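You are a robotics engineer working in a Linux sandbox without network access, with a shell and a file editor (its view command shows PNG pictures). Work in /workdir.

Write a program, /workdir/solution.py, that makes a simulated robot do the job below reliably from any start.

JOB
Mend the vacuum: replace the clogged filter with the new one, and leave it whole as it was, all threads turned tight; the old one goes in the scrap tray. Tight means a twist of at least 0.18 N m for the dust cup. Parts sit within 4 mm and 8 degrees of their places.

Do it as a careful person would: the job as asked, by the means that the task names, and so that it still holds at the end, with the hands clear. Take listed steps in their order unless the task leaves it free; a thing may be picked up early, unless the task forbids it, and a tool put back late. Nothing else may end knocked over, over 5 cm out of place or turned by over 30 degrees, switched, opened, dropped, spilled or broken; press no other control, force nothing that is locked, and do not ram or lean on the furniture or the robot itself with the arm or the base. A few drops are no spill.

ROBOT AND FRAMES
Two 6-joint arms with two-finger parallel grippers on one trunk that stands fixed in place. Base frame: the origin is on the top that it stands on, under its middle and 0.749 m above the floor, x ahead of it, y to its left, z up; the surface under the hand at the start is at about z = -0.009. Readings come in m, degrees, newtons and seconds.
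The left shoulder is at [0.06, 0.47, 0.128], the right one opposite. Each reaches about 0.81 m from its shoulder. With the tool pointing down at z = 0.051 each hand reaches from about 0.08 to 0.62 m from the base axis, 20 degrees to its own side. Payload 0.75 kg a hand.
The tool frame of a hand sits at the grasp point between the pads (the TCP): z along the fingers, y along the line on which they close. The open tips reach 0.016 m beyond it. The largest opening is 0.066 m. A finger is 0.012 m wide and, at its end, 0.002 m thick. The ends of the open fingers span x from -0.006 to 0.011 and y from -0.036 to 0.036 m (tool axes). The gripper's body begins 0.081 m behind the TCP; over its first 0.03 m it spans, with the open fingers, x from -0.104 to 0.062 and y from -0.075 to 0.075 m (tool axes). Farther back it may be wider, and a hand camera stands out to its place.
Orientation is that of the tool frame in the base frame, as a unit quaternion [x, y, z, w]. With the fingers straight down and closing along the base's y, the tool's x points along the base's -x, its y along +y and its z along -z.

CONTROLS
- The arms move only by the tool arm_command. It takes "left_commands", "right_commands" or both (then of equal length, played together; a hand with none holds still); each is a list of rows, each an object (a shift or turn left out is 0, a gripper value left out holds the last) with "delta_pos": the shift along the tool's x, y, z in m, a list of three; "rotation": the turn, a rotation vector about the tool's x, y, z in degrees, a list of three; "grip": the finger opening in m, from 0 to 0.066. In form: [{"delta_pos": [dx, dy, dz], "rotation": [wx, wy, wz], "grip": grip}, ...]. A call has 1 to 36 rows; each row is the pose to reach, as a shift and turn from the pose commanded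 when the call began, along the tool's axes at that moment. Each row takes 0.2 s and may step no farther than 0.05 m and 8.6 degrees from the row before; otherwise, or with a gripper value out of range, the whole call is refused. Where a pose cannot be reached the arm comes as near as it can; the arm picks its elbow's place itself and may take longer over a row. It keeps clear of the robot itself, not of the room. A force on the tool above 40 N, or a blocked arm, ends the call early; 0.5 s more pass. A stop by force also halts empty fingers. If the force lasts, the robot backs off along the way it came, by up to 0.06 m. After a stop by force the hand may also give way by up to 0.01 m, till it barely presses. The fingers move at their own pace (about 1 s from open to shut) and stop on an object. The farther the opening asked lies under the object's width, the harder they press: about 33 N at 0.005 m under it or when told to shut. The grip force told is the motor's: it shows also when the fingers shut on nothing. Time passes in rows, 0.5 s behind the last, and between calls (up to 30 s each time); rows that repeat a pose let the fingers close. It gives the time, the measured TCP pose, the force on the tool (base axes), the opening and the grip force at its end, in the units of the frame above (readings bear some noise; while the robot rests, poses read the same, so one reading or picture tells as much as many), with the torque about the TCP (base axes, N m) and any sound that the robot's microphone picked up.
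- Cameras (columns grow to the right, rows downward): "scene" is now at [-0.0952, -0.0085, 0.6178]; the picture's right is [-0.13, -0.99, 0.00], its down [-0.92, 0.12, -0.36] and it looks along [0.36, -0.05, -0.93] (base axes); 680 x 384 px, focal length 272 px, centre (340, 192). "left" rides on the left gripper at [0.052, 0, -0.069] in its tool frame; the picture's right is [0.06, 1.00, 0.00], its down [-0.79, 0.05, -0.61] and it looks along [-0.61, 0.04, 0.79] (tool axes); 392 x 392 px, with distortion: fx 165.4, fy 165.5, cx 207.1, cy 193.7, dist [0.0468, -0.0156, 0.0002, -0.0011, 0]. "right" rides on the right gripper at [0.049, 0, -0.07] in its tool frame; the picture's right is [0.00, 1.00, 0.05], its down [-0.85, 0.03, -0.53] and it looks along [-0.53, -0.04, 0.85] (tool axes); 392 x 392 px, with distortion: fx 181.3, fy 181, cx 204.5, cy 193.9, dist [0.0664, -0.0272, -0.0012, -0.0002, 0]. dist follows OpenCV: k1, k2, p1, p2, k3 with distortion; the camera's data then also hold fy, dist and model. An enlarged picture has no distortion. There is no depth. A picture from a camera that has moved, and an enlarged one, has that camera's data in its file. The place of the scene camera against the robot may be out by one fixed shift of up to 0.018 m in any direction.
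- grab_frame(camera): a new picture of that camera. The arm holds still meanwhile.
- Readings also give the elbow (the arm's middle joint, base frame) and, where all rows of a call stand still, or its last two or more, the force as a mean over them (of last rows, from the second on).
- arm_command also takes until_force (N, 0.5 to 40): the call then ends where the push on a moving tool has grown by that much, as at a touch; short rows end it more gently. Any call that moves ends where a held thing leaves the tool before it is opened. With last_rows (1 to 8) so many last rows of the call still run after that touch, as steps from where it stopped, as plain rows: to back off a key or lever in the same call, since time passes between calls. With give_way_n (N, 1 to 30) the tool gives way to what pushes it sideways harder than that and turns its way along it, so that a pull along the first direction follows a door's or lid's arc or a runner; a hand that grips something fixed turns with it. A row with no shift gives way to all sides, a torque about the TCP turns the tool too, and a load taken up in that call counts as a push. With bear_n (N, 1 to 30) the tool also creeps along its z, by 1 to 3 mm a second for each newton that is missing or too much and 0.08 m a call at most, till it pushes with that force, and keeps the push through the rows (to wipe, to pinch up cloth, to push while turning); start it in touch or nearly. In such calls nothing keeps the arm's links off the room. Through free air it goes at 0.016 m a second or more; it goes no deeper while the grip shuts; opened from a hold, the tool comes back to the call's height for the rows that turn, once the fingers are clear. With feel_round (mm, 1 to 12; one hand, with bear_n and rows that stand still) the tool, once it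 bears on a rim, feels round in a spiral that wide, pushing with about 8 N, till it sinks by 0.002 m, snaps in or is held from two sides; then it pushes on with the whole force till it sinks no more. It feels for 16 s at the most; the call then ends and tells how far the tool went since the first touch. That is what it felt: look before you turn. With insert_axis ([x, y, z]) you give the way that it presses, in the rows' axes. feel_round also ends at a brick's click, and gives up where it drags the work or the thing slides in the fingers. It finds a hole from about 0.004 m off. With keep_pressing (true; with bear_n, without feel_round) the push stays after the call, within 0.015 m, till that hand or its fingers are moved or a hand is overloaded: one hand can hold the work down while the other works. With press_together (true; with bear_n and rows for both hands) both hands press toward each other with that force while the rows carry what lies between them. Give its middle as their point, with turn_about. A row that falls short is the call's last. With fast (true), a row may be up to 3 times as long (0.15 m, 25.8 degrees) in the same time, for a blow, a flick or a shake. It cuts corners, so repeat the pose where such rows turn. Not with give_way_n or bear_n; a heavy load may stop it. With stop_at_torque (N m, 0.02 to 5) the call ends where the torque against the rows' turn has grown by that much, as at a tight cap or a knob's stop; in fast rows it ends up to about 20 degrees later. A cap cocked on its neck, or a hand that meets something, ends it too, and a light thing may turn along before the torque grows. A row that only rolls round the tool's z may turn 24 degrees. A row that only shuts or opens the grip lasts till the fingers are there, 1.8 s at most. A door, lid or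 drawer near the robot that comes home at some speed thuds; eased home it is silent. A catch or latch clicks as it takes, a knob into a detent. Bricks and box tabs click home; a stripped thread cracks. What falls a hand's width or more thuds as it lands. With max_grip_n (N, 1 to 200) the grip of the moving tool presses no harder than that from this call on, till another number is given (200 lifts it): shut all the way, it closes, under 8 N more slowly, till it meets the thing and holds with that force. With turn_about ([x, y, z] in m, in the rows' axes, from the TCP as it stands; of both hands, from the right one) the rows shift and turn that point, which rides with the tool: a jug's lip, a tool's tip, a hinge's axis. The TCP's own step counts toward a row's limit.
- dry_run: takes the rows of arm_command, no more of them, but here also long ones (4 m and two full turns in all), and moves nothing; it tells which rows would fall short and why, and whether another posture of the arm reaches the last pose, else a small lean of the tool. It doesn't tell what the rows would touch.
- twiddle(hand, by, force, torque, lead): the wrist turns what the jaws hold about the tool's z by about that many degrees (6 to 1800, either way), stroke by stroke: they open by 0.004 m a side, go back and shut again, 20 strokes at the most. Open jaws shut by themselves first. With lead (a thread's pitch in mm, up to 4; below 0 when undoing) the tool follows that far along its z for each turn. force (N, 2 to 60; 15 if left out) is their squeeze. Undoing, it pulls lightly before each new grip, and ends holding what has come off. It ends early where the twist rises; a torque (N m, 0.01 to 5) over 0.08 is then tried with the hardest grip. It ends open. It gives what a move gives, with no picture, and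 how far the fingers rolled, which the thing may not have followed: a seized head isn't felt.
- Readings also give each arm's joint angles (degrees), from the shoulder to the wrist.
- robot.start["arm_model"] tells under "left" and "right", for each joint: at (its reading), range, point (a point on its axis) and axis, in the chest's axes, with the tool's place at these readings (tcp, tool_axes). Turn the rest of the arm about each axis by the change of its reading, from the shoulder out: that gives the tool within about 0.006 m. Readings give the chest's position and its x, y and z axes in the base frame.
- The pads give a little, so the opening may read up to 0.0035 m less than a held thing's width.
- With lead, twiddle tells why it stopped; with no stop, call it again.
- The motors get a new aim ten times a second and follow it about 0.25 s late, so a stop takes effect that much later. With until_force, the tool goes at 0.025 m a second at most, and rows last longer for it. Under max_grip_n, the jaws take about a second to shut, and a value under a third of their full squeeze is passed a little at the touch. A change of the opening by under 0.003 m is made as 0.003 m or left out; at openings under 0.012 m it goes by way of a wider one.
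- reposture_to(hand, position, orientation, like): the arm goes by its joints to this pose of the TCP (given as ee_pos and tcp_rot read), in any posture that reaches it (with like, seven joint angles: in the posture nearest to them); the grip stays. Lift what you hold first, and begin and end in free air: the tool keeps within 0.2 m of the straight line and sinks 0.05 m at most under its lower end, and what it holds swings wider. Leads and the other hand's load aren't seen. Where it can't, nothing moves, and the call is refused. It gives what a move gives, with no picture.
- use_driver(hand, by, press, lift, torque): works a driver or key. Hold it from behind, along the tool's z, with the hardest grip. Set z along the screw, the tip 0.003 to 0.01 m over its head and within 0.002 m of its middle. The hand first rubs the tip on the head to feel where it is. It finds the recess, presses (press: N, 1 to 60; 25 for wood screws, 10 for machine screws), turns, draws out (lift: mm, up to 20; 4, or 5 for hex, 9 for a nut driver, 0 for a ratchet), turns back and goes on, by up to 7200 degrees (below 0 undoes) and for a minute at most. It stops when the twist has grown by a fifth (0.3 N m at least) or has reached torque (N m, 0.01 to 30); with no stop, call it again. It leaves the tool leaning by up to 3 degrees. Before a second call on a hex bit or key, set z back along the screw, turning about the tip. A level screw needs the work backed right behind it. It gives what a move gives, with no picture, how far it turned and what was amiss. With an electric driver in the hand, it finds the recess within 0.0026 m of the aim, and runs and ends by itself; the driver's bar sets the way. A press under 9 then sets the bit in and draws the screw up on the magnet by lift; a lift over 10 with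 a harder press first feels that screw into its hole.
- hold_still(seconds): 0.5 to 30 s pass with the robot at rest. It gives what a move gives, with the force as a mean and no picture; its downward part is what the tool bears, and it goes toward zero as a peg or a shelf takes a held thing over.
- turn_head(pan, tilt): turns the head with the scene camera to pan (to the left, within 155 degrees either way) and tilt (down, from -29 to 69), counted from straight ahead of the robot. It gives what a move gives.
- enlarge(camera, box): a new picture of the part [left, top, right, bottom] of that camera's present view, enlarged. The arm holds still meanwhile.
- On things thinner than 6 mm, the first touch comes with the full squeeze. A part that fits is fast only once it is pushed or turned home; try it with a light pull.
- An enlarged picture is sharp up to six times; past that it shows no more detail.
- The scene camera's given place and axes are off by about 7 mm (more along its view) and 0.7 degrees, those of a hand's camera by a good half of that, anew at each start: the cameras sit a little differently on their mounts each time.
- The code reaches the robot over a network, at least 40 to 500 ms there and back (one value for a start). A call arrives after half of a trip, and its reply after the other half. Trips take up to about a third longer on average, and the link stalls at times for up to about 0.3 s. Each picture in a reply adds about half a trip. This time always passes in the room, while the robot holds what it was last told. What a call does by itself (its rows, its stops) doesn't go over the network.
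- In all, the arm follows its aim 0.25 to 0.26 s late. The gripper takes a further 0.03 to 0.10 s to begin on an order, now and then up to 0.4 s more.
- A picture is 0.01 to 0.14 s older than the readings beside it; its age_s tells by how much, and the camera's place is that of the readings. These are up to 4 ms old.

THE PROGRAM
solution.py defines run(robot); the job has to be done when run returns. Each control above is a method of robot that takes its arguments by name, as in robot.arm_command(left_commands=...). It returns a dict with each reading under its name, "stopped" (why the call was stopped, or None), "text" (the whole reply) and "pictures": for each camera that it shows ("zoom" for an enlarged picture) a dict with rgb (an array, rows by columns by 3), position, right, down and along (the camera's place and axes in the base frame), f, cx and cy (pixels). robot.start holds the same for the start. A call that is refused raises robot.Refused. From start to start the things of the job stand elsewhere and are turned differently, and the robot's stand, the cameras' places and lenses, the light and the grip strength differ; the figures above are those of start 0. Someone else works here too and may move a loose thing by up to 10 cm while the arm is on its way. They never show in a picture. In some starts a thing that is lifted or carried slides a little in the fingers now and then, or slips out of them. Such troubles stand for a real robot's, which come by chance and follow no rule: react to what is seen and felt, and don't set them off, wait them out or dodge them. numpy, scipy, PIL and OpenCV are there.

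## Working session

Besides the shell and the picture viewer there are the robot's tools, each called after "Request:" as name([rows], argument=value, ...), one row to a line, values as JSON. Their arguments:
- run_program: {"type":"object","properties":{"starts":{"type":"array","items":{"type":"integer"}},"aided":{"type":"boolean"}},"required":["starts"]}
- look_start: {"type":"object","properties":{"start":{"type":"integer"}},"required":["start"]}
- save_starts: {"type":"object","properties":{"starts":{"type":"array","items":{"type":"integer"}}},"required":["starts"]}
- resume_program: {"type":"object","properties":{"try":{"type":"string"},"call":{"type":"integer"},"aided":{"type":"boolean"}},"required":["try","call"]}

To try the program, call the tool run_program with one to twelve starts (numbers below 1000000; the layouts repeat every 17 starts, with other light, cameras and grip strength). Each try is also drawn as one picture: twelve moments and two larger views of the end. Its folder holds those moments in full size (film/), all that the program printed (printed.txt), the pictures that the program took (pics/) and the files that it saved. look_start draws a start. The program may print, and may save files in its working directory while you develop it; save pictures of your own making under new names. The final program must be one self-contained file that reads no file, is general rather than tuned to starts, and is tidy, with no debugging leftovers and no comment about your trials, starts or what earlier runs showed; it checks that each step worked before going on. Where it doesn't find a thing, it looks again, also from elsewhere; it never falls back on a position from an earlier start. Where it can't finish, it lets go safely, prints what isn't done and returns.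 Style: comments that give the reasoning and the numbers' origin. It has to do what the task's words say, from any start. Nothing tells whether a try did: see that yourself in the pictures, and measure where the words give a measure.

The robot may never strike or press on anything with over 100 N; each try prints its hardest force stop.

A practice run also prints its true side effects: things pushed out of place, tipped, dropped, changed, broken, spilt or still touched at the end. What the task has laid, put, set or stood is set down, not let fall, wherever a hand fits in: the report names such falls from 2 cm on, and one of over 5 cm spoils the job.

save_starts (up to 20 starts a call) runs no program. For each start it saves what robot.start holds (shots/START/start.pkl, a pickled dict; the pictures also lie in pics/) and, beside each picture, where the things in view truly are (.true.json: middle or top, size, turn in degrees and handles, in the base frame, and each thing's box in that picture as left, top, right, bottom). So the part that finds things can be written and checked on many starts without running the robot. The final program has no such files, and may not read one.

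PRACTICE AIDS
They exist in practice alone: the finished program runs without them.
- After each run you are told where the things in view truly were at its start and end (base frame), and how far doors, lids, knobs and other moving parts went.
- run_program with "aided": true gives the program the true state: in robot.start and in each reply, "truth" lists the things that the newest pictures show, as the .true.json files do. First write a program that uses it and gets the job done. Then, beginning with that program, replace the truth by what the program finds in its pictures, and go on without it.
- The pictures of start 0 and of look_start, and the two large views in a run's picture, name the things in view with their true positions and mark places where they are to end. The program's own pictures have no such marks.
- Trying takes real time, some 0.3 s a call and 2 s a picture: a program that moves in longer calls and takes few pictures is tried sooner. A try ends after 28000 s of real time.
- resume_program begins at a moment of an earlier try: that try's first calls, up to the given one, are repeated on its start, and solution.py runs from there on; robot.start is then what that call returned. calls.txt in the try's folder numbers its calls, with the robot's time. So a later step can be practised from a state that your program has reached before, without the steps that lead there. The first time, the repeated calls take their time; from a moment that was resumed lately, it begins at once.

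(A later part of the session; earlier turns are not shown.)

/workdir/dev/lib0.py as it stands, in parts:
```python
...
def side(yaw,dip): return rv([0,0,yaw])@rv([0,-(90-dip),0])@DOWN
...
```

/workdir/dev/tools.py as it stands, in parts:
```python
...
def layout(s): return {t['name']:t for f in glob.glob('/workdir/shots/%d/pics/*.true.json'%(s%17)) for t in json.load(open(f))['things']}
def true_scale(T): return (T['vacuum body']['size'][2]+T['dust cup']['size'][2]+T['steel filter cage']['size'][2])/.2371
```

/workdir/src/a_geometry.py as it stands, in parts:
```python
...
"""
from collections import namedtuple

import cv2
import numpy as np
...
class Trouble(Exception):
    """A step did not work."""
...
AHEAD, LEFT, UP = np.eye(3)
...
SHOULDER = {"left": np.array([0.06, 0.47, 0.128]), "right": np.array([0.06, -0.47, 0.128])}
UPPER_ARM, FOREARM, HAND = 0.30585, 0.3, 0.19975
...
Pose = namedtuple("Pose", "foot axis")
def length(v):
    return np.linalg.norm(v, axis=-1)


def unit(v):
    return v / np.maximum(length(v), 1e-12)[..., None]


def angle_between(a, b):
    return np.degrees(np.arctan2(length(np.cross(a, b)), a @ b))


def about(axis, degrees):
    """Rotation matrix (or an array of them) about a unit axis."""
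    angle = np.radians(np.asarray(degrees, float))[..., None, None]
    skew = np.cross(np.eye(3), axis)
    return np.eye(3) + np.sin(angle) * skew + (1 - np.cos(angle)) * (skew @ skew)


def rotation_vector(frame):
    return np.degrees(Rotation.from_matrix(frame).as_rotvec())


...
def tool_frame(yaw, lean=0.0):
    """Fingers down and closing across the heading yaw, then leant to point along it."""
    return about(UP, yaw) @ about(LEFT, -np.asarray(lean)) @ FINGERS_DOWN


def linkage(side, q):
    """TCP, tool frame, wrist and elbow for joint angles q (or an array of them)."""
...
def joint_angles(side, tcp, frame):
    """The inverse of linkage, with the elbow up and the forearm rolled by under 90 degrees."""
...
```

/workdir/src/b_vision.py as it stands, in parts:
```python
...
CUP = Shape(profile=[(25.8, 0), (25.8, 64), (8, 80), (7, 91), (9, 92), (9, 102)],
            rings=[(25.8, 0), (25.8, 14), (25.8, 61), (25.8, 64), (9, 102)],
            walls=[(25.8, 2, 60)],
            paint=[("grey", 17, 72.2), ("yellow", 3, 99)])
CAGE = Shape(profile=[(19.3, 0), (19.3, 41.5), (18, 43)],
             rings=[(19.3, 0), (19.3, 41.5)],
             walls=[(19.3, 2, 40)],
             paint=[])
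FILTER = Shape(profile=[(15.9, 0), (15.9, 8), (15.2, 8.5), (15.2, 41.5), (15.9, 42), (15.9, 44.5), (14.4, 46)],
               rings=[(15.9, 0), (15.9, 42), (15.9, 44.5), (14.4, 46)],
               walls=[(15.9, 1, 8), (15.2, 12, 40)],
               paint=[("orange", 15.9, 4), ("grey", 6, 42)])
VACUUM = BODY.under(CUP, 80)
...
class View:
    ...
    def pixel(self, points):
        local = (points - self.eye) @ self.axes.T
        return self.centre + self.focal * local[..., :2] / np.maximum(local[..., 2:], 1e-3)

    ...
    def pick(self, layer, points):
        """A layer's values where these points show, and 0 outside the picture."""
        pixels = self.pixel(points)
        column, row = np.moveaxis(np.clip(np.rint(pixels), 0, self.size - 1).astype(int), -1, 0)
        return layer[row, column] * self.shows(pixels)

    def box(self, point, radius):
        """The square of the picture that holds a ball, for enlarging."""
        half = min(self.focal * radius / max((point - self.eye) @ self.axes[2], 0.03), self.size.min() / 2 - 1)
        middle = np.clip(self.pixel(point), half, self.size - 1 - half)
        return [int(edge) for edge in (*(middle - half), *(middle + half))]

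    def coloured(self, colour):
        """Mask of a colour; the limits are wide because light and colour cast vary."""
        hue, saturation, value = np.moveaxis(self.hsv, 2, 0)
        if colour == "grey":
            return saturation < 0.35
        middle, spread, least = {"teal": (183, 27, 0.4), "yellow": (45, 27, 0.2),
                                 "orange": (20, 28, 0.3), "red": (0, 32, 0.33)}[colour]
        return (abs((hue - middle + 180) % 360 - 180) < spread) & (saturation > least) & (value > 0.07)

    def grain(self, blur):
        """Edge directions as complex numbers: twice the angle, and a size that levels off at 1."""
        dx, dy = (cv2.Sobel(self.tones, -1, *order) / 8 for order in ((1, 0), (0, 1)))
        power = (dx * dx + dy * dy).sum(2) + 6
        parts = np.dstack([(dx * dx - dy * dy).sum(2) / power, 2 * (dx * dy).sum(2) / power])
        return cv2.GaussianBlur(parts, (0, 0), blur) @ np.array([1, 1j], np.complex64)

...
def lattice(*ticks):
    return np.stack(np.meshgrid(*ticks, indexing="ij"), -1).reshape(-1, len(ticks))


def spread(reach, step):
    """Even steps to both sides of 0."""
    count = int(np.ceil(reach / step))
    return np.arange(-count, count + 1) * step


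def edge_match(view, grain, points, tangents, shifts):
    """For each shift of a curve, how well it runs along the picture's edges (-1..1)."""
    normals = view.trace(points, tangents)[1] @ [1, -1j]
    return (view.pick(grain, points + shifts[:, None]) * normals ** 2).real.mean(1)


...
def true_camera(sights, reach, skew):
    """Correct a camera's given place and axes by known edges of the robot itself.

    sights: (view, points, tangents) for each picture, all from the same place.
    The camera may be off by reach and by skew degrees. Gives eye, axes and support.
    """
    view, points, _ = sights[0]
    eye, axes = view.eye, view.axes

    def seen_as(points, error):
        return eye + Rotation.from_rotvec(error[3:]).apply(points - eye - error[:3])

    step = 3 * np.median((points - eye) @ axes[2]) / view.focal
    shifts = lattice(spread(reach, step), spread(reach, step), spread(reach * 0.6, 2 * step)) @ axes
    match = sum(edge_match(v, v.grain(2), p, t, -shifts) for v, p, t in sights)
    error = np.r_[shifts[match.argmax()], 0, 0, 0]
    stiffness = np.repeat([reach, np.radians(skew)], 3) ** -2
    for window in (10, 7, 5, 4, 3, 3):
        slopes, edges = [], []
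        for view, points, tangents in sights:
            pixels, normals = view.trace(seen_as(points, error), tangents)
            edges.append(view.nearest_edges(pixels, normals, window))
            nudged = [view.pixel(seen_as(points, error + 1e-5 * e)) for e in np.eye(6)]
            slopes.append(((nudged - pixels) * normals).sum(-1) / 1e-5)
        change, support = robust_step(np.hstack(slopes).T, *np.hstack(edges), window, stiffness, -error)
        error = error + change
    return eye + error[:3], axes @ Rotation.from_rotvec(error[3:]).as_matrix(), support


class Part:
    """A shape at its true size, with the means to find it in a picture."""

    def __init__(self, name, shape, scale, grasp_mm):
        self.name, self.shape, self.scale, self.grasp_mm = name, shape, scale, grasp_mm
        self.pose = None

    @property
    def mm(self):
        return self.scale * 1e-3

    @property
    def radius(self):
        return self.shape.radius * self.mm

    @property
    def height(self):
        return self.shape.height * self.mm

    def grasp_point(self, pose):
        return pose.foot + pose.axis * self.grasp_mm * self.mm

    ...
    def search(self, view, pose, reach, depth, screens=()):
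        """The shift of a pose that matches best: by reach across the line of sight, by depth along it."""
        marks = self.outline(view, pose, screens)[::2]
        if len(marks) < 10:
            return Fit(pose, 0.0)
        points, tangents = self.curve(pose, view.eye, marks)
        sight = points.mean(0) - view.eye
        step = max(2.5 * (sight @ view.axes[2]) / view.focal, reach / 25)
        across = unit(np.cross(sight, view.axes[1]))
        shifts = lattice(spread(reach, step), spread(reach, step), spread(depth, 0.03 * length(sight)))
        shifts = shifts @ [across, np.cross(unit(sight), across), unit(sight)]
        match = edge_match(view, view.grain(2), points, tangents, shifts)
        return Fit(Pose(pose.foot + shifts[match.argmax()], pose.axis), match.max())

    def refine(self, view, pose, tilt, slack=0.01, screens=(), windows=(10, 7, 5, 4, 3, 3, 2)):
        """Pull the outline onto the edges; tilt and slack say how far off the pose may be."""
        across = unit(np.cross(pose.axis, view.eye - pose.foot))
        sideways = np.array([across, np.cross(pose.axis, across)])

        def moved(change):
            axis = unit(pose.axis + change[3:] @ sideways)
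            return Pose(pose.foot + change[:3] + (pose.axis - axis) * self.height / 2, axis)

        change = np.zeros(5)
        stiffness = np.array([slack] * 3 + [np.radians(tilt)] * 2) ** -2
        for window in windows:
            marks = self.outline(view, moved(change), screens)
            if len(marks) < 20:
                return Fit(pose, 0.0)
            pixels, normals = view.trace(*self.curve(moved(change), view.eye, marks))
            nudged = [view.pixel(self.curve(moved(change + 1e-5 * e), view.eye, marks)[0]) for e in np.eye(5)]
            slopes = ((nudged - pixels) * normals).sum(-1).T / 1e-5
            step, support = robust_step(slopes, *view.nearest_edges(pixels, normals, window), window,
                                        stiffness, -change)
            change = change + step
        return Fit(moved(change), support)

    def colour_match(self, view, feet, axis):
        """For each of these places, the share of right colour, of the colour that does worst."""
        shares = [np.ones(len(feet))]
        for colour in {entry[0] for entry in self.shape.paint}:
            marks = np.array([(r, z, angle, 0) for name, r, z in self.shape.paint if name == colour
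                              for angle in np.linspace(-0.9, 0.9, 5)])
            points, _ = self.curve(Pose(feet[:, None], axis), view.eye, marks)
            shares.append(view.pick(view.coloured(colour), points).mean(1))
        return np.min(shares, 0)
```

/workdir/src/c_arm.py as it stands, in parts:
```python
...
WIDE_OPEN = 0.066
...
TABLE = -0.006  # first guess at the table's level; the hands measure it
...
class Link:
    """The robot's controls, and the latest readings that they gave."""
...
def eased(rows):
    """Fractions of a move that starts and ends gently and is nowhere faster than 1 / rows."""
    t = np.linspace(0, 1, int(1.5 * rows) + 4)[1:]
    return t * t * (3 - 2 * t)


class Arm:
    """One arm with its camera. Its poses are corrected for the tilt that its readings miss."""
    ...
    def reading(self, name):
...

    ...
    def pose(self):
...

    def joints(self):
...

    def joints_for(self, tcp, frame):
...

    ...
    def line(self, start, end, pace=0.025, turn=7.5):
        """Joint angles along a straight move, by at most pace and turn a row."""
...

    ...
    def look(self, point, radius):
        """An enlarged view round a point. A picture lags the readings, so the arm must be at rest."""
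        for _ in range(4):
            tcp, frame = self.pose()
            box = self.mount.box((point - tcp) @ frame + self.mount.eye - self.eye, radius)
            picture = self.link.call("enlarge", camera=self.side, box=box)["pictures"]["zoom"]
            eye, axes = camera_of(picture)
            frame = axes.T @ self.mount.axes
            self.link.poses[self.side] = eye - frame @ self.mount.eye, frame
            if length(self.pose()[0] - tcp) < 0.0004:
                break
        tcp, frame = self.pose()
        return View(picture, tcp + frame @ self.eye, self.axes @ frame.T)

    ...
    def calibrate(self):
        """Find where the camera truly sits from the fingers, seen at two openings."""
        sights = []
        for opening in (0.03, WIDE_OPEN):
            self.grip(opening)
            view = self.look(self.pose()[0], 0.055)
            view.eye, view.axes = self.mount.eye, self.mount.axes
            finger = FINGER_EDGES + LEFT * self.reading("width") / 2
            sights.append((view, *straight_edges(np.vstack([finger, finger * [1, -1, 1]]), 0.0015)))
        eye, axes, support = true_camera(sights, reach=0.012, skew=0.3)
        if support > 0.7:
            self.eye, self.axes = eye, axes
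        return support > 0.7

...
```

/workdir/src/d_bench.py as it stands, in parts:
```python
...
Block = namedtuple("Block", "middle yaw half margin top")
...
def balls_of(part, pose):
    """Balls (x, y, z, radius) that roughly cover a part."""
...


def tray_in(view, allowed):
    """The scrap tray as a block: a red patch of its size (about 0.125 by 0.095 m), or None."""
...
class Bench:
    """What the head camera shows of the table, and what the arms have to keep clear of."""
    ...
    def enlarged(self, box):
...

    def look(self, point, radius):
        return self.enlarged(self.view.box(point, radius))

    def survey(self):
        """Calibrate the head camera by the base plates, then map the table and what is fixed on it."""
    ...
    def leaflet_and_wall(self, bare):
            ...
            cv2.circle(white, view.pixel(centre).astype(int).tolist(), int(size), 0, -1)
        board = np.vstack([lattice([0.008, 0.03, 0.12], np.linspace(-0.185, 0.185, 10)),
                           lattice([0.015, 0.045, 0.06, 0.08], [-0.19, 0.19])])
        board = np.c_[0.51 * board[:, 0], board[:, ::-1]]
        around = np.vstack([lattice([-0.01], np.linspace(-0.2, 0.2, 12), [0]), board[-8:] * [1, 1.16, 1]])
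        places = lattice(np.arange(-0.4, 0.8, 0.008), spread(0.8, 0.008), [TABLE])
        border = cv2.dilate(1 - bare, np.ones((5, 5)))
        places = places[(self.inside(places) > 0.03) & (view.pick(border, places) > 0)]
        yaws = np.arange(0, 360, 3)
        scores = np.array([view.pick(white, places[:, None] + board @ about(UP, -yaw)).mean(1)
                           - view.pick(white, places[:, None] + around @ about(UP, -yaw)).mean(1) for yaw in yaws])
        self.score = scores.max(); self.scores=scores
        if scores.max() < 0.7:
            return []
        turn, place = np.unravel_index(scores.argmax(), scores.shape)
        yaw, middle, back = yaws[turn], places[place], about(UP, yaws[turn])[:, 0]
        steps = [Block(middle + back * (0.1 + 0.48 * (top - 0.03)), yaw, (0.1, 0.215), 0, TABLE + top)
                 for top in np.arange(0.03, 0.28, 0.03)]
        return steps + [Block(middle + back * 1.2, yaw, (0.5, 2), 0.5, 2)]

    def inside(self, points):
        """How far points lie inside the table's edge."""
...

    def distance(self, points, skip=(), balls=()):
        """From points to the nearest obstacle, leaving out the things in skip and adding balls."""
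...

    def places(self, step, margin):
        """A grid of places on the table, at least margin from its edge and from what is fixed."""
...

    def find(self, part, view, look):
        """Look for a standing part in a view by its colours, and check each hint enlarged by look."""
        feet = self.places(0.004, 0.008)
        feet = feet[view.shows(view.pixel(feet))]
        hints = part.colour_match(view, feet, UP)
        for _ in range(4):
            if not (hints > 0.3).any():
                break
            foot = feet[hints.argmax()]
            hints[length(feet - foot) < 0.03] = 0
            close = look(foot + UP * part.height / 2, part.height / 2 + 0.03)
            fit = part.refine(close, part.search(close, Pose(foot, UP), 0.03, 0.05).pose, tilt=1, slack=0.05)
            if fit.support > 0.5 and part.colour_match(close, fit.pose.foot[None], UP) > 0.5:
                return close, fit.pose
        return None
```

```bash
cd /workdir && python3 - <<'E'
s=open('src/d_bench.py').read()
a=s.index('        yaws = np.arange(0, 360, 3)'); b=s.index('        steps = [Block(middle')
s=s[:a]+'''        best, yaw, middle = 0.7, None, None
        for turn in range(0, 360, 3):
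            # The table ends at the wall, about 0.25 m behind the board's lower edge.
            back = about(UP, turn)[:, 0]
            tried = places[(self.outline @ back[:2]).max() - places @ back < 0.4][:, None]
            scores = (view.pick(white, tried + board @ about(UP, -turn)).mean(1)
                      - view.pick(white, tried + around @ about(UP, -turn)).mean(1))
            if scores.max(initial=0) > best:
                best, yaw, middle = scores.max(), turn, tried[scores.argmax(), 0]
        if yaw is None:
            return []
        back = about(UP, yaw)[:, 0]
'''+s[b:]
a=s.index('    def find(self')
s=s[:a]+'''    def find(self, part, views, look):
        """Pick hints of a standing part from views by its colours, and check each in a close look.

        Gives that close view and the pose, or None.
        """
        feet = self.places(0.003, 0.006)
        hints = np.max([part.colour_match(view, feet, UP) for view in views], 0)
        feet, hints = feet[hints > 0.3], hints[hints > 0.3]
        # The tray and the leaflet have such colours too, so hints behind them come last.
        painted = feet + UP * part.shape.paint[0][2] * part.mm
        sight = painted[:, None] + unit(views[0].eye - painted)[:, None] * np.arange(0, 0.3, 0.01)[:, None]
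        hints[self.distance(sight, skip=[part]).min(1, initial=1) < 0.01] *= 0.3
        for _ in range(4):
            if not hints.any():
                break
            foot = feet[hints.argmax()]
            hints[length(feet - foot) < 0.03] = 0
            close = look([foot, foot + UP * part.height], part.radius + 0.025)
            fit = part.locate(close, Pose(foot, UP), reach=0.025, tilt=1, depth=0.08 * length(foot - close.eye))
            if fit:
                return close, fit.pose
        return None


'''
s=s.replace('''    def look(self, point, radius):
        return self.enlarged(self.view.box(point, radius))''','''    def look(self, points, radius):
        return self.enlarged(self.view.box(np.array(points), radius))

    def tiles(self):
        """The overview enlarged twice, in four parts that cover the table."""
        return [self.enlarged([left, top, left + 340, top + 192]) for left in (50, 290) for top in (0, 150)]''')
open('src/d_bench.py','w').write(s)

s=open('src/b_vision.py').read()
a=s.index('    def box(self'); b=s.index('    def coloured')
s=s[:a]+'''    def box(self, points, radius):
        """The square of the picture that holds balls round these points, for enlarging."""
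        pixels = self.pixel(points)
        margins = self.focal * radius / np.maximum((points - self.eye) @ self.axes[2], 0.03)[:, None]
        low, high = (pixels - margins).min(0), (pixels + margins).max(0)
        half = min((high - low).max() / 2, self.size.min() / 2 - 1)
        middle = np.clip((low + high) / 2, half, self.size - 1 - half)
        return [int(edge) + int(2 * half) * far for far in (0, 1) for edge in middle - half]

'''+s[b:]
s=s.replace('''    def colour_match(self''','''    def locate(self, view, pose, reach, tilt, depth=None, screens=()):
        """The part's fit near a pose that may be off by reach, tilt and depth, or None if it is not there."""
        depth = reach if depth is None else depth
        across = unit(np.cross(pose.axis, view.eye - pose.foot))
        step = 0.007 / self.height  # radians; what is left between such steps, refine takes up
        leans = lattice(*[spread(max(np.radians(tilt) - step / 2, 0), step)] * 2)
        axes = unit(pose.axis + leans @ [across, np.cross(pose.axis, across)])
        guesses = [self.search(view, Pose(self.grasp_point(pose) - axis * self.grasp_mm * self.mm, axis),
                               reach, depth, screens) for axis in axes]
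        guesses.sort(key=lambda guess: -guess.support)
        fit = max((self.refine(view, guess.pose, tilt, max(reach, depth), screens) for guess in guesses[:3]),
                  key=lambda fit: fit.support)
        coloured = self.colour_match(view, fit.pose.foot[None], fit.pose.axis)[0] > 0.3
        return fit if fit.support > 0.45 and coloured else None

    def colour_match(self''')
s=s.replace('''    def grain(self, blur):''','''    @cached_property
    def grain(self):''').replace("(0, 0), blur) @","(0, 0), 2) @").replace("edge_match(view, grain, points","edge_match(view, points").replace("view.pick(grain,","view.pick(view.grain,").replace("edge_match(v, v.grain(2), ","edge_match(v, ").replace("edge_match(view, view.grain(2), ","edge_match(view, ")
s=s.replace("tilt, slack=0.01, screens=()","tilt, slack, screens=()")
open('src/b_vision.py','w').write(s)
s=open('src/a_geometry.py').read()
s=s.replace("from collections import namedtuple\n","from collections import namedtuple\nfrom functools import cached_property\n")
open('src/a_geometry.py','w').write(s)
s=open('src/c_arm.py').read()
s=s.replace('''    def look(self, point, radius):
        """An enlarged view round a point.''','''    def look(self, points, radius):
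        """An enlarged view round some points.''').replace("self.mount.box((point - tcp)","self.mount.box((points - tcp)").replace("self.look(self.pose()[0], 0.055)","self.look([self.pose()[0]], 0.055)")
open('src/c_arm.py','w').write(s)
E
cat > src/e_plan.py <<'E'
# ---------------------------------------------------------------- planning

# Joint ranges that keep clear of the stops, of a stretched elbow (which shakes)
# and of a straight wrist (where the forearm would spin).
JOINTS_FROM_ABOVE = np.array([[-165, -98, 48, -80, 12, -165], [165, 66, 166, 80, 122, 165]])
JOINTS_FROM_THE_SIDE = np.array([[-165, -98, 48, -80, -98, -165], [165, 66, 166, 80, -12, 165]])

# Ways to take a standing part: (turn from the arm's own bearing, lean).
UPRIGHT_GRASPS = np.array([(turn, 0) for turn in range(-150, 151, 30)])
ALL_GRASPS = np.vstack([UPRIGHT_GRASPS, lattice([0, -30, 30, -155, 155], [15, 30, 45])])

ROOMY = 0.035  # more clearance than this is worth nothing more
HOPELESS = -1.0

# The holder points 15 degrees below level. Flatter, its camera would meet the table;
# steeper, the bracket on its back would meet the worker's fingers.
HOLDER_LEAN = 75
HOLDER_STANDOFF = 0.09
# The worker can roll this far to each side before its camera nears that bracket.
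HALF_STROKE = 55


class Planner:
    """Chooses places, grasps and ways that both arms can reach with room to spare."""

    def __init__(self, bench, arms):
        self.bench, self.arms = bench, arms
        self.reserved = []  # balls that mark where the holder is going to be

    def other(self, arm):
        return self.arms[arm is self.arms[0]]

    def other_balls(self, arm):
        other = self.other(arm)
        centres, radii = other.balls(other.joints()[None], other.reading("width"))
        return [np.c_[centres[0], radii]]

    def room(self, arm, q, skip, balls, opening=WIDE_OPEN):
        """The least clearance of the arm for each row of joint angles."""
        centres, radii = arm.balls(q, opening)
        upper_arm = unit(linkage(arm.side, q)[3] - SHOULDER[arm.side])[:, None]
        offsets = centres[:, :-7] - SHOULDER[arm.side]
        along = np.clip((offsets * upper_arm).sum(2, keepdims=True), 0, UPPER_ARM)
        to_itself = length(offsets - along * upper_arm) - radii[:-7] - 0.025
        return np.minimum((self.bench.distance(centres, skip, balls) - radii).min(1), to_itself.min(1))

    def merit(self, arm, tcps, frames, skip, balls, limits=JOINTS_FROM_ABOVE):
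        """Clearance up to ROOMY, less a toll for a stretched elbow; HOPELESS out of reach."""
        q = joint_angles(arm.side, tcps, frames)
        reached = ((q > limits[0]) & (q < limits[1])).all(-1)
        merit = np.full(reached.shape, HOPELESS)
        if reached.any():
            q = q[reached]
            room = np.hstack([self.room(arm, rows, skip, balls) for rows in np.array_split(q, 1 + len(q) // 500)])
            merit[reached] = np.minimum(room, ROOMY) - 0.0005 * np.maximum(73 - q[:, 2], 0)
        return merit

    def grasps(self, arm, part, feet, grasps, balls=None, skip=()):
        """Merit and tool frame of each grasp (columns) for the part standing at each of the feet (rows)."""
        balls = self.other_balls(arm) if balls is None else balls
        turn, lean = grasps.T
        frames = tool_frame(arm.bearing(feet)[:, None] + turn, lean)
        merits = [self.merit(arm, feet[:, None] + UP * z, frames, [part, *skip], balls)
                  for z in (part.grasp_mm * part.mm, part.hover)]
        return np.min(merits, 0) - 0.0003 * lean - 0.00004 * abs(turn), frames

    def grasp(self, arm, part, foot, grasps=ALL_GRASPS, balls=None, skip=()):
        """The best grasp at one place: its merit and its tool frame."""
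        merits, frames = self.grasps(arm, part, foot[None], grasps, balls, skip)
        return merits.max(), frames[0, merits.argmax()]

    def releases(self, arm):
        """The grasps that stand the arm's load upright."""
        lean = np.degrees(np.arctan2(-arm.hold.axis[0], -arm.hold.axis[2]))
        return UPRIGHT_GRASPS + [0, lean]

    def spot(self, arm, near, taker=None, taker_grasps=UPRIGHT_GRASPS, taker_balls=()):
        """A free place for the arm's load near a point, if possible where another hand can take it."""
        part = arm.load
        feet = self.bench.places(0.02, 0.04)
        feet = feet[self.bench.inside(feet) > 0.06]
        merits, frames = self.grasps(arm, part, feet, self.releases(arm), self.other_balls(arm) + self.reserved)
        # Fingers and camera need about 0.09 m round each of the other parts when they come for those.
        apart = np.min([length((feet - p.pose.foot)[:, :2]) - p.radius for p in self.bench.parts if p.pose], 0)
        score = merits.max(1) + 0.5 * np.minimum(apart - part.radius - 0.07, 0) - 0.02 * length(feet - near)
        if taker:
            score += 0.5 * np.maximum(self.grasps(taker, part, feet, taker_grasps, taker_balls)[0].max(1), 0)
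        best = score.argmax()
        if merits[best].max() < 0:
            raise Trouble(f"there is no free place for the {part.name}")
        return feet[best], frames[best, merits[best].argmax()]

    def rest(self, arm, bearing):
        """The hand high up and drawn in, where it hides least of the table from the head camera."""
        return SHOULDER[arm.side] + about(UP, bearing) @ [0.24, 0, 0.2], tool_frame(bearing)

    def resting_pose(self, arm):
        inward = np.arange(0, 111, 10) * -np.sign(SHOULDER[arm.side][1])
        merits = self.merit(arm, *self.rest(arm, inward), (), ())
        return self.rest(arm, inward[np.argmax(merits - 0.0001 * abs(inward))])

    def holder_poses(self, holder, feet, height):
        """The holder's frame and its TCP when holding, standing off, and standing off high."""
        frame = tool_frame(holder.bearing(feet), HOLDER_LEAN)
        hold = feet + UP * height
        off = hold - HOLDER_STANDOFF * about(UP, holder.bearing(feet))[..., 0]
        return frame, (hold, off, off + UP * 0.1)

    def worker_frame(self, holder, feet, roll=0):
        """Fingers down, with the camera on the side away from the holder."""
        return tool_frame(holder.bearing(feet) + 180 + roll)

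    def work_place(self, vacuum, height):
        """Who works, who holds, where the vacuum is to stand, and the tool frame for moving it there.

        It stays where it is (no frame) if both hands have room there.
        """
        home, skip, plans = vacuum.pose.foot, [vacuum], []
        for worker in self.arms:
            holder = self.other(worker)
            feet = self.bench.places(0.015, 0.05)
            feet = np.vstack([home, feet[self.bench.inside(feet) > 0.1]])
            reach = length((feet - SHOULDER[worker.side])[:, :2])
            feet, reach = (values[(reach > 0.26) & (reach < 0.47)] for values in (feet, reach))
            frame, stations = self.holder_poses(holder, feet, height)
            merits = [self.merit(holder, tcp, frame, skip, (), JOINTS_FROM_THE_SIDE)
                      for tcp in (*stations, (stations[0] + stations[1]) / 2)]
            ends = (joint_angles(holder.side, stations[2], frame),
                    joint_angles(holder.side, *self.rest(holder, holder.bearing(feet))))
            merits += [self.room(holder, q, skip, ()) for q in np.linspace(*ends, 5)]
            merits += [self.merit(worker, feet + UP * z, self.worker_frame(holder, feet, roll), skip, ())
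                       for roll in np.linspace(-HALF_STROKE, HALF_STROKE, 5) for z in (0.11, vacuum.hover)]
            merits.append(self.bench.distance(feet + UP * 0.02, skip) - vacuum.radius)
            # Moving costs as much as 12 mm of clearance. The worker is steadiest at a reach of 0.38 m.
            way = length(feet - home)
            scores = np.min(merits, 0) - 0.012 * (way > 0) - 0.015 * way - 0.03 * abs(reach - 0.38)
            for best in np.argsort(-scores)[:12]:
                merit, carry = (ROOMY, None)
                if way[best] > 0:
                    merit, carry = self.carrying_frame(worker, vacuum, home, feet[best])
                plans.append((scores[best] + min(merit - 0.01, 0), worker, holder, feet[best], carry))
        score, *plan = max(plans, key=lambda plan: plan[0], default=[HOPELESS])
        if score < -0.025:
            raise Trouble("there is no place where both hands reach the vacuum")
        return plan

    def carrying_frame(self, arm, part, start, end):
        """The best tool frame that serves at both ends of a move, so that the part is not turned."""
        feet = np.linspace(start, end, 3)
        turn, lean = lattice(np.arange(-165, 166, 15), [0, 15, 30]).T
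        frames = tool_frame(arm.bearing(feet[1]) + turn, lean)
        merits = np.min([self.merit(arm, feet[:, None] + UP * z, frames, [part], ())
                         for z in (part.grasp_mm * part.mm, part.hover)], (0, 1)) - 0.0005 * lean - 0.00004 * abs(turn)
        return merits.max(), frames[merits.argmax()]

    def way(self, arm, goal, skip=()):
        """Joint angles for going up, round the shoulder and down to a pose, as low as is clear."""
        start, balls = arm.pose(), self.other_balls(arm)
        ends = np.array([arm.joints(), arm.joints_for(*goal)])
        low = np.minimum(JOINTS_FROM_ABOVE[0] - [0, 0, 15, 0, 0, 0], ends.min(0)) - 3
        high = np.maximum(JOINTS_FROM_ABOVE[1], ends.max(0)) + 3

        def room(q):
            clear = self.room(arm, q, skip, balls, arm.reading("width"))
            if arm.load:
                # The load may slide down in the fingers on the way.
                load, (tcp, frame) = balls_of(arm.load, arm.hold), linkage(arm.side, q)[:2]
                centres = tcp[:, None] + load[:, :3] @ np.swapaxes(frame, 1, 2) - UP * 0.005
                clear = np.minimum(clear, (self.bench.distance(centres, skip, balls) - load[:, 3]).min(1))
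            return clear

        def arc(a, b, inward):
            qa, qb = arm.joints_for(*a), arm.joints_for(*b)
            polar = [[length((p - SHOULDER[arm.side])[:2]), arm.bearing(p), p[2] - SHOULDER[arm.side][2]]
                     for p in (a[0], b[0])]

            def at(t):
                reach, bearing, rise = (polar[0] + t[:, None] * np.subtract(*polar[::-1])).T
                offsets = np.c_[reach - inward * np.sin(np.pi * t), 0 * t, rise]
                return (SHOULDER[arm.side] + (about(UP, bearing) @ offsets[..., None])[..., 0],
                        about(UP, bearing) @ arm.tilt @ about(UP, -bearing)
                        @ linkage(arm.side, qa + t[:, None] * (qb - qa))[1])

            tcps, frames = at(np.linspace(0, 1, 21))
            turns = length(rotation_vector(np.swapaxes(frames[:-1], 1, 2) @ frames[1:]))
            return arm.joints_for(*at(eased(20 * max(length(np.diff(tcps, axis=0)).max() / 0.03, turns.max() / 7.5))))

        # Near its ends a way need not be roomier than they are.
        at_start, at_goal = room(ends) - 0.003
        ways = []
        for level, inward in lattice(np.arange(0, 0.35, 0.02), [0, 0.07, 0.14]):
            over = [(np.r_[tcp[:2], max(tcp[2], level)], frame) for tcp, frame in (start, goal)]
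            path = np.vstack([arm.line(start, over[0])] * int(level > start[0][2]) + [arc(*over, inward)]
                             + [arm.line(over[1], goal)] * int(level > goal[0][2]))
            if ((path > low) & (path < high)).all():
                tcps = linkage(arm.side, path)[0]
                needed = np.minimum(0.025, np.minimum(at_start + 0.15 * length(tcps - start[0]),
                                                      at_goal + 0.15 * length(tcps - goal[0])))
                lack = max((needed - room(path)).max(), 0)
                ways.append((lack + 0.005 * length(np.diff(tcps, axis=0)).sum(), lack, path))
        _, lack, path = min(ways, key=lambda way: way[0], default=(0, 1, None))
        if lack > 0.025:
            raise Trouble(f"the {arm.side} arm has no clear way")
        return path


E
python3 - <<'E'
s=open('/workdir/src/b_vision.py').read()
s=s.replace('''    def grasp_point(self''','''    @property
    def hover(self):
        """The TCP's height over the foot at which the fingertips pass 18 mm over the top."""
        return self.height + 0.034

    def grasp_point(self''')
open('/workdir/src/b_vision.py','w').write(s)
E
cat > dev/t5.py <<'E'
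exec(open('dev/tools.py').read())
import sys
class FL:
    def __init__(s,p): s.p=p
    def call(s,c,**k): return dict(pictures=dict(scene=s.p))
class RB: pass
PP={s:pickle.load(open('shots/%d/start.pkl'%s,'rb'))['pictures']['scene'] for s in (4,11,13,14,16)}
PP.update({int(d[-2:])%17:[e for e in pickle.load(open(d+'/log.pkl','rb')) if e['tag']=='full'][0]['pic'] for d in glob.glob('runs/012_*')})
for n in sorted(PP):
    rb=RB(); rb.start=pickle.load(open('shots/%d/start.pkl'%n,'rb')); link=Link(rb); arms=[Arm(link,s) for s in SHOULDER]
    t=time.time(); B=Bench(FL(PP[n])); B.survey(); B.tray=tray_in(B.view,lambda p:B.inside(p)>0); T=layout(n); k=true_scale(T); P=Planner(B,arms); out=[]
    for a in arms:
        g=P.resting_pose(a); w=P.way(a,g); link.poses[a.side]=g; out.append(round(a.bearing(g[0])))
    V,F,C,G,O=Part('v',VACUUM,k,128),Part('f',FILTER,k,31),Part('c',CUP,k,48),Part('g',CAGE,k,28),Part('o',FILTER,k,31); B.parts=[V,F,C,G,O]
    for p,nm in((V,'vacuum body'),(F,'new filter')): p.pose=Pose(np.r_[T[nm]['centre'][:2] if nm in T else (.407,-.326),TABLE],UP)
    W,H,foot,carry=P.work_place(V,.06); r=lambda a,p:round(length((p-SHOULDER[a.side])[:2]),2)
    out+=[W.side[0],foot[:2],r(W,foot),r(H,foot),'move %.2f'%length(foot-V.pose.foot),carry is not None and (round(angle_between(carry[:,2],-UP)),round(P.carrying_frame(W,V,V.pose.foot,foot)[0],3))]; V.pose=Pose(foot,UP)
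    out+=['filter']+[(round(m,3),round(angle_between(f[:,2],-UP))) for m,f in (P.grasp(a,F,F.pose.foot) for a in (W,H))]
    fr,st=P.holder_poses(H,foot,.06); link.poses[H.side]=(st[0],fr); out.append(round(P.grasp(W,F,F.pose.foot,UPRIGHT_GRASPS)[0],3))
    for p in (C,G,O):
        W.load=p; W.hold=Pose(UP*.03,-UP); s,f=P.spot(W,foot,*([H,ALL_GRASPS] if p is O else [])); out+=[s[:2].round(2),round(P.grasp(W,p,s,UPRIGHT_GRASPS)[0],3)]; p.pose=Pose(s,UP)
    print(n,*out,round(P.grasp(H,O,s,balls=())[0],3),'%.0fs'%(time.time()-t))
E
python3 dev/t5.py
```

```text
0 0 0 l [0.165 0.105] 0.38 0.58 move 0.19 (0, 0.035) filter (0.025, 30) (-0.001, 30) 0.009 [0.2  0.24] 0.035 [0.3  0.16] 0.035 [0.34 0.06] 0.035 0.026 3s
1 -30 0 r [ 0.204 -0.076] 0.42 0.56 move 0.00 False filter (0.033, 0) (-0.015, 45) 0.033 [ 0.06 -0.12] 0.035 [ 0.24 -0.28] 0.035 [-0.16 -0.12] 0.035 0.02 4s
2 0 20 r [ 0.174 -0.064] 0.42 0.55 move 0.00 False filter (0.031, 15) (0.003, 15) 0.017 [ 0.2 -0.2] 0.035 [ 0.08 -0.24] 0.035 [-0.14 -0.14] 0.035 0.016 3s
3 0 0 r [ 0.316 -0.107] 0.44 0.63 move 0.00 False filter (0.035, 0) (-1.0, 0) 0.035 [ 0.32 -0.24] 0.035 [ 0.18 -0.2 ] 0.035 [ 0.12 -0.1 ] 0.035 0.026 4s
4 0 0 r [ 0.232 -0.108] 0.4 0.6 move 0.00 False filter (0.024, 30) (0.029, 15) -1.0 [ 0.24 -0.24] 0.035 [ 0.36 -0.18] 0.035 [ 0.08 -0.14] 0.034 0.025 4s
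5 0 0 r [ 0.362 -0.136] 0.45 0.68 move 0.00 False filter (0.035, 0) (-1.0, 0) 0.035 [ 0.46 -0.24] 0.035 [ 0.24 -0.26] 0.035 [ 0.14 -0.04] 0.035 0.032 4s
6 0 0 r [ 0.215 -0.2  ] 0.31 0.69 move 0.00 False filter (0.031, 15) (0.026, 30) 0.029 [ 0.1  -0.26] 0.035 [ 0.34 -0.26] 0.035 [ 0.02 -0.18] 0.035 0.016 4s
7 0 0 r [ 0.165 -0.105] 0.38 0.58 move 0.16 (0, 0.035) filter (0.035, 0) (-1.0, 0) 0.035 [ 0.06 -0.18] 0.035 [ 0.2  -0.24] 0.035 [ 0.32 -0.02] 0.03 0.027 4s
8 0 0 r [ 0.15  -0.225] 0.26 0.7 move 0.06 (0, 0.035) filter (0.029, 15) (0.035, 0) -1.0 [ 0.02 -0.28] 0.035 [ 0.28 -0.28] 0.035 [ 0.28 -0.02] 0.035 0.031 4s
9 0 0 r [ 0.21 -0.12] 0.38 0.61 move 0.10 (0, 0.028) filter (-0.003, 0) (-1.0, 0) -0.003 [ 0.24 -0.24] 0.035 [ 0.08 -0.18] 0.035 [ 0.36 -0.08] 0.035 0.022 4s
10 0 0 r [ 0.315 -0.195] 0.38 0.71 move 0.07 (0, 0.035) filter (0.033, 0) (-1.0, 0) 0.033 [ 0.28 -0.34] 0.035 [ 0.16 -0.28] 0.035 [ 0.08 -0.1 ] 0.035 0.027 4s
11 0 0 r [ 0.18 -0.18] 0.31 0.66 move 0.15 (0, 0.035) filter (0.035, 0) (0.024, 15) -0.001 [ 0.08 -0.26] 0.035 [ 0.2  -0.32] 0.035 [ 0.   -0.18] 0.035 0.016 4s
12 0 50 r [ 0.165 -0.105] 0.38 0.58 move 0.07 (0, 0.035) filter (0.031, 0) (-0.016, 45) 0.031 [-0.04 -0.18] 0.035 [ 0.04 -0.28] 0.035 [-0.16 -0.12] 0.035 0.02 3s
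13 0 0 r [ 0.315 -0.195] 0.38 0.71 move 0.13 (0, 0.035) filter (0.034, 0) (-1.0, 0) 0.034 [ 0.3  -0.32] 0.035 [ 0.42 -0.3 ] 0.035 [ 0.08 -0.1 ] 0.035 0.027 4s
14 0 0 r [ 0.165 -0.105] 0.38 0.58 move 0.14 (0, 0.035) filter (0.035, 0) (-1.0, 0) 0.035 [ 0.24 -0.22] 0.035 [ 0.04 -0.18] 0.035 [ 0.32 -0.08] 0.035 0.026 4s
15 0 0 r [ 0.39  -0.165] 0.45 0.72 move 0.08 (15, 0.021) filter (0.035, 0) (-1.0, 0) 0.035 [ 0.38 -0.3 ] 0.035 [ 0.48 -0.36] 0.035 [ 0.06 -0.16] 0.035 0.02 4s
16 0 0 r [ 0.24  -0.135] 0.38 0.63 move 0.14 (15, 0.023) filter (0.012, 30) (-0.069, 45) 0.0 [ 0.12 -0.2 ] 0.035 [ 0.22 -0.28] 0.035 [-0.04 -0.18] 0.035 0.015 4s
```

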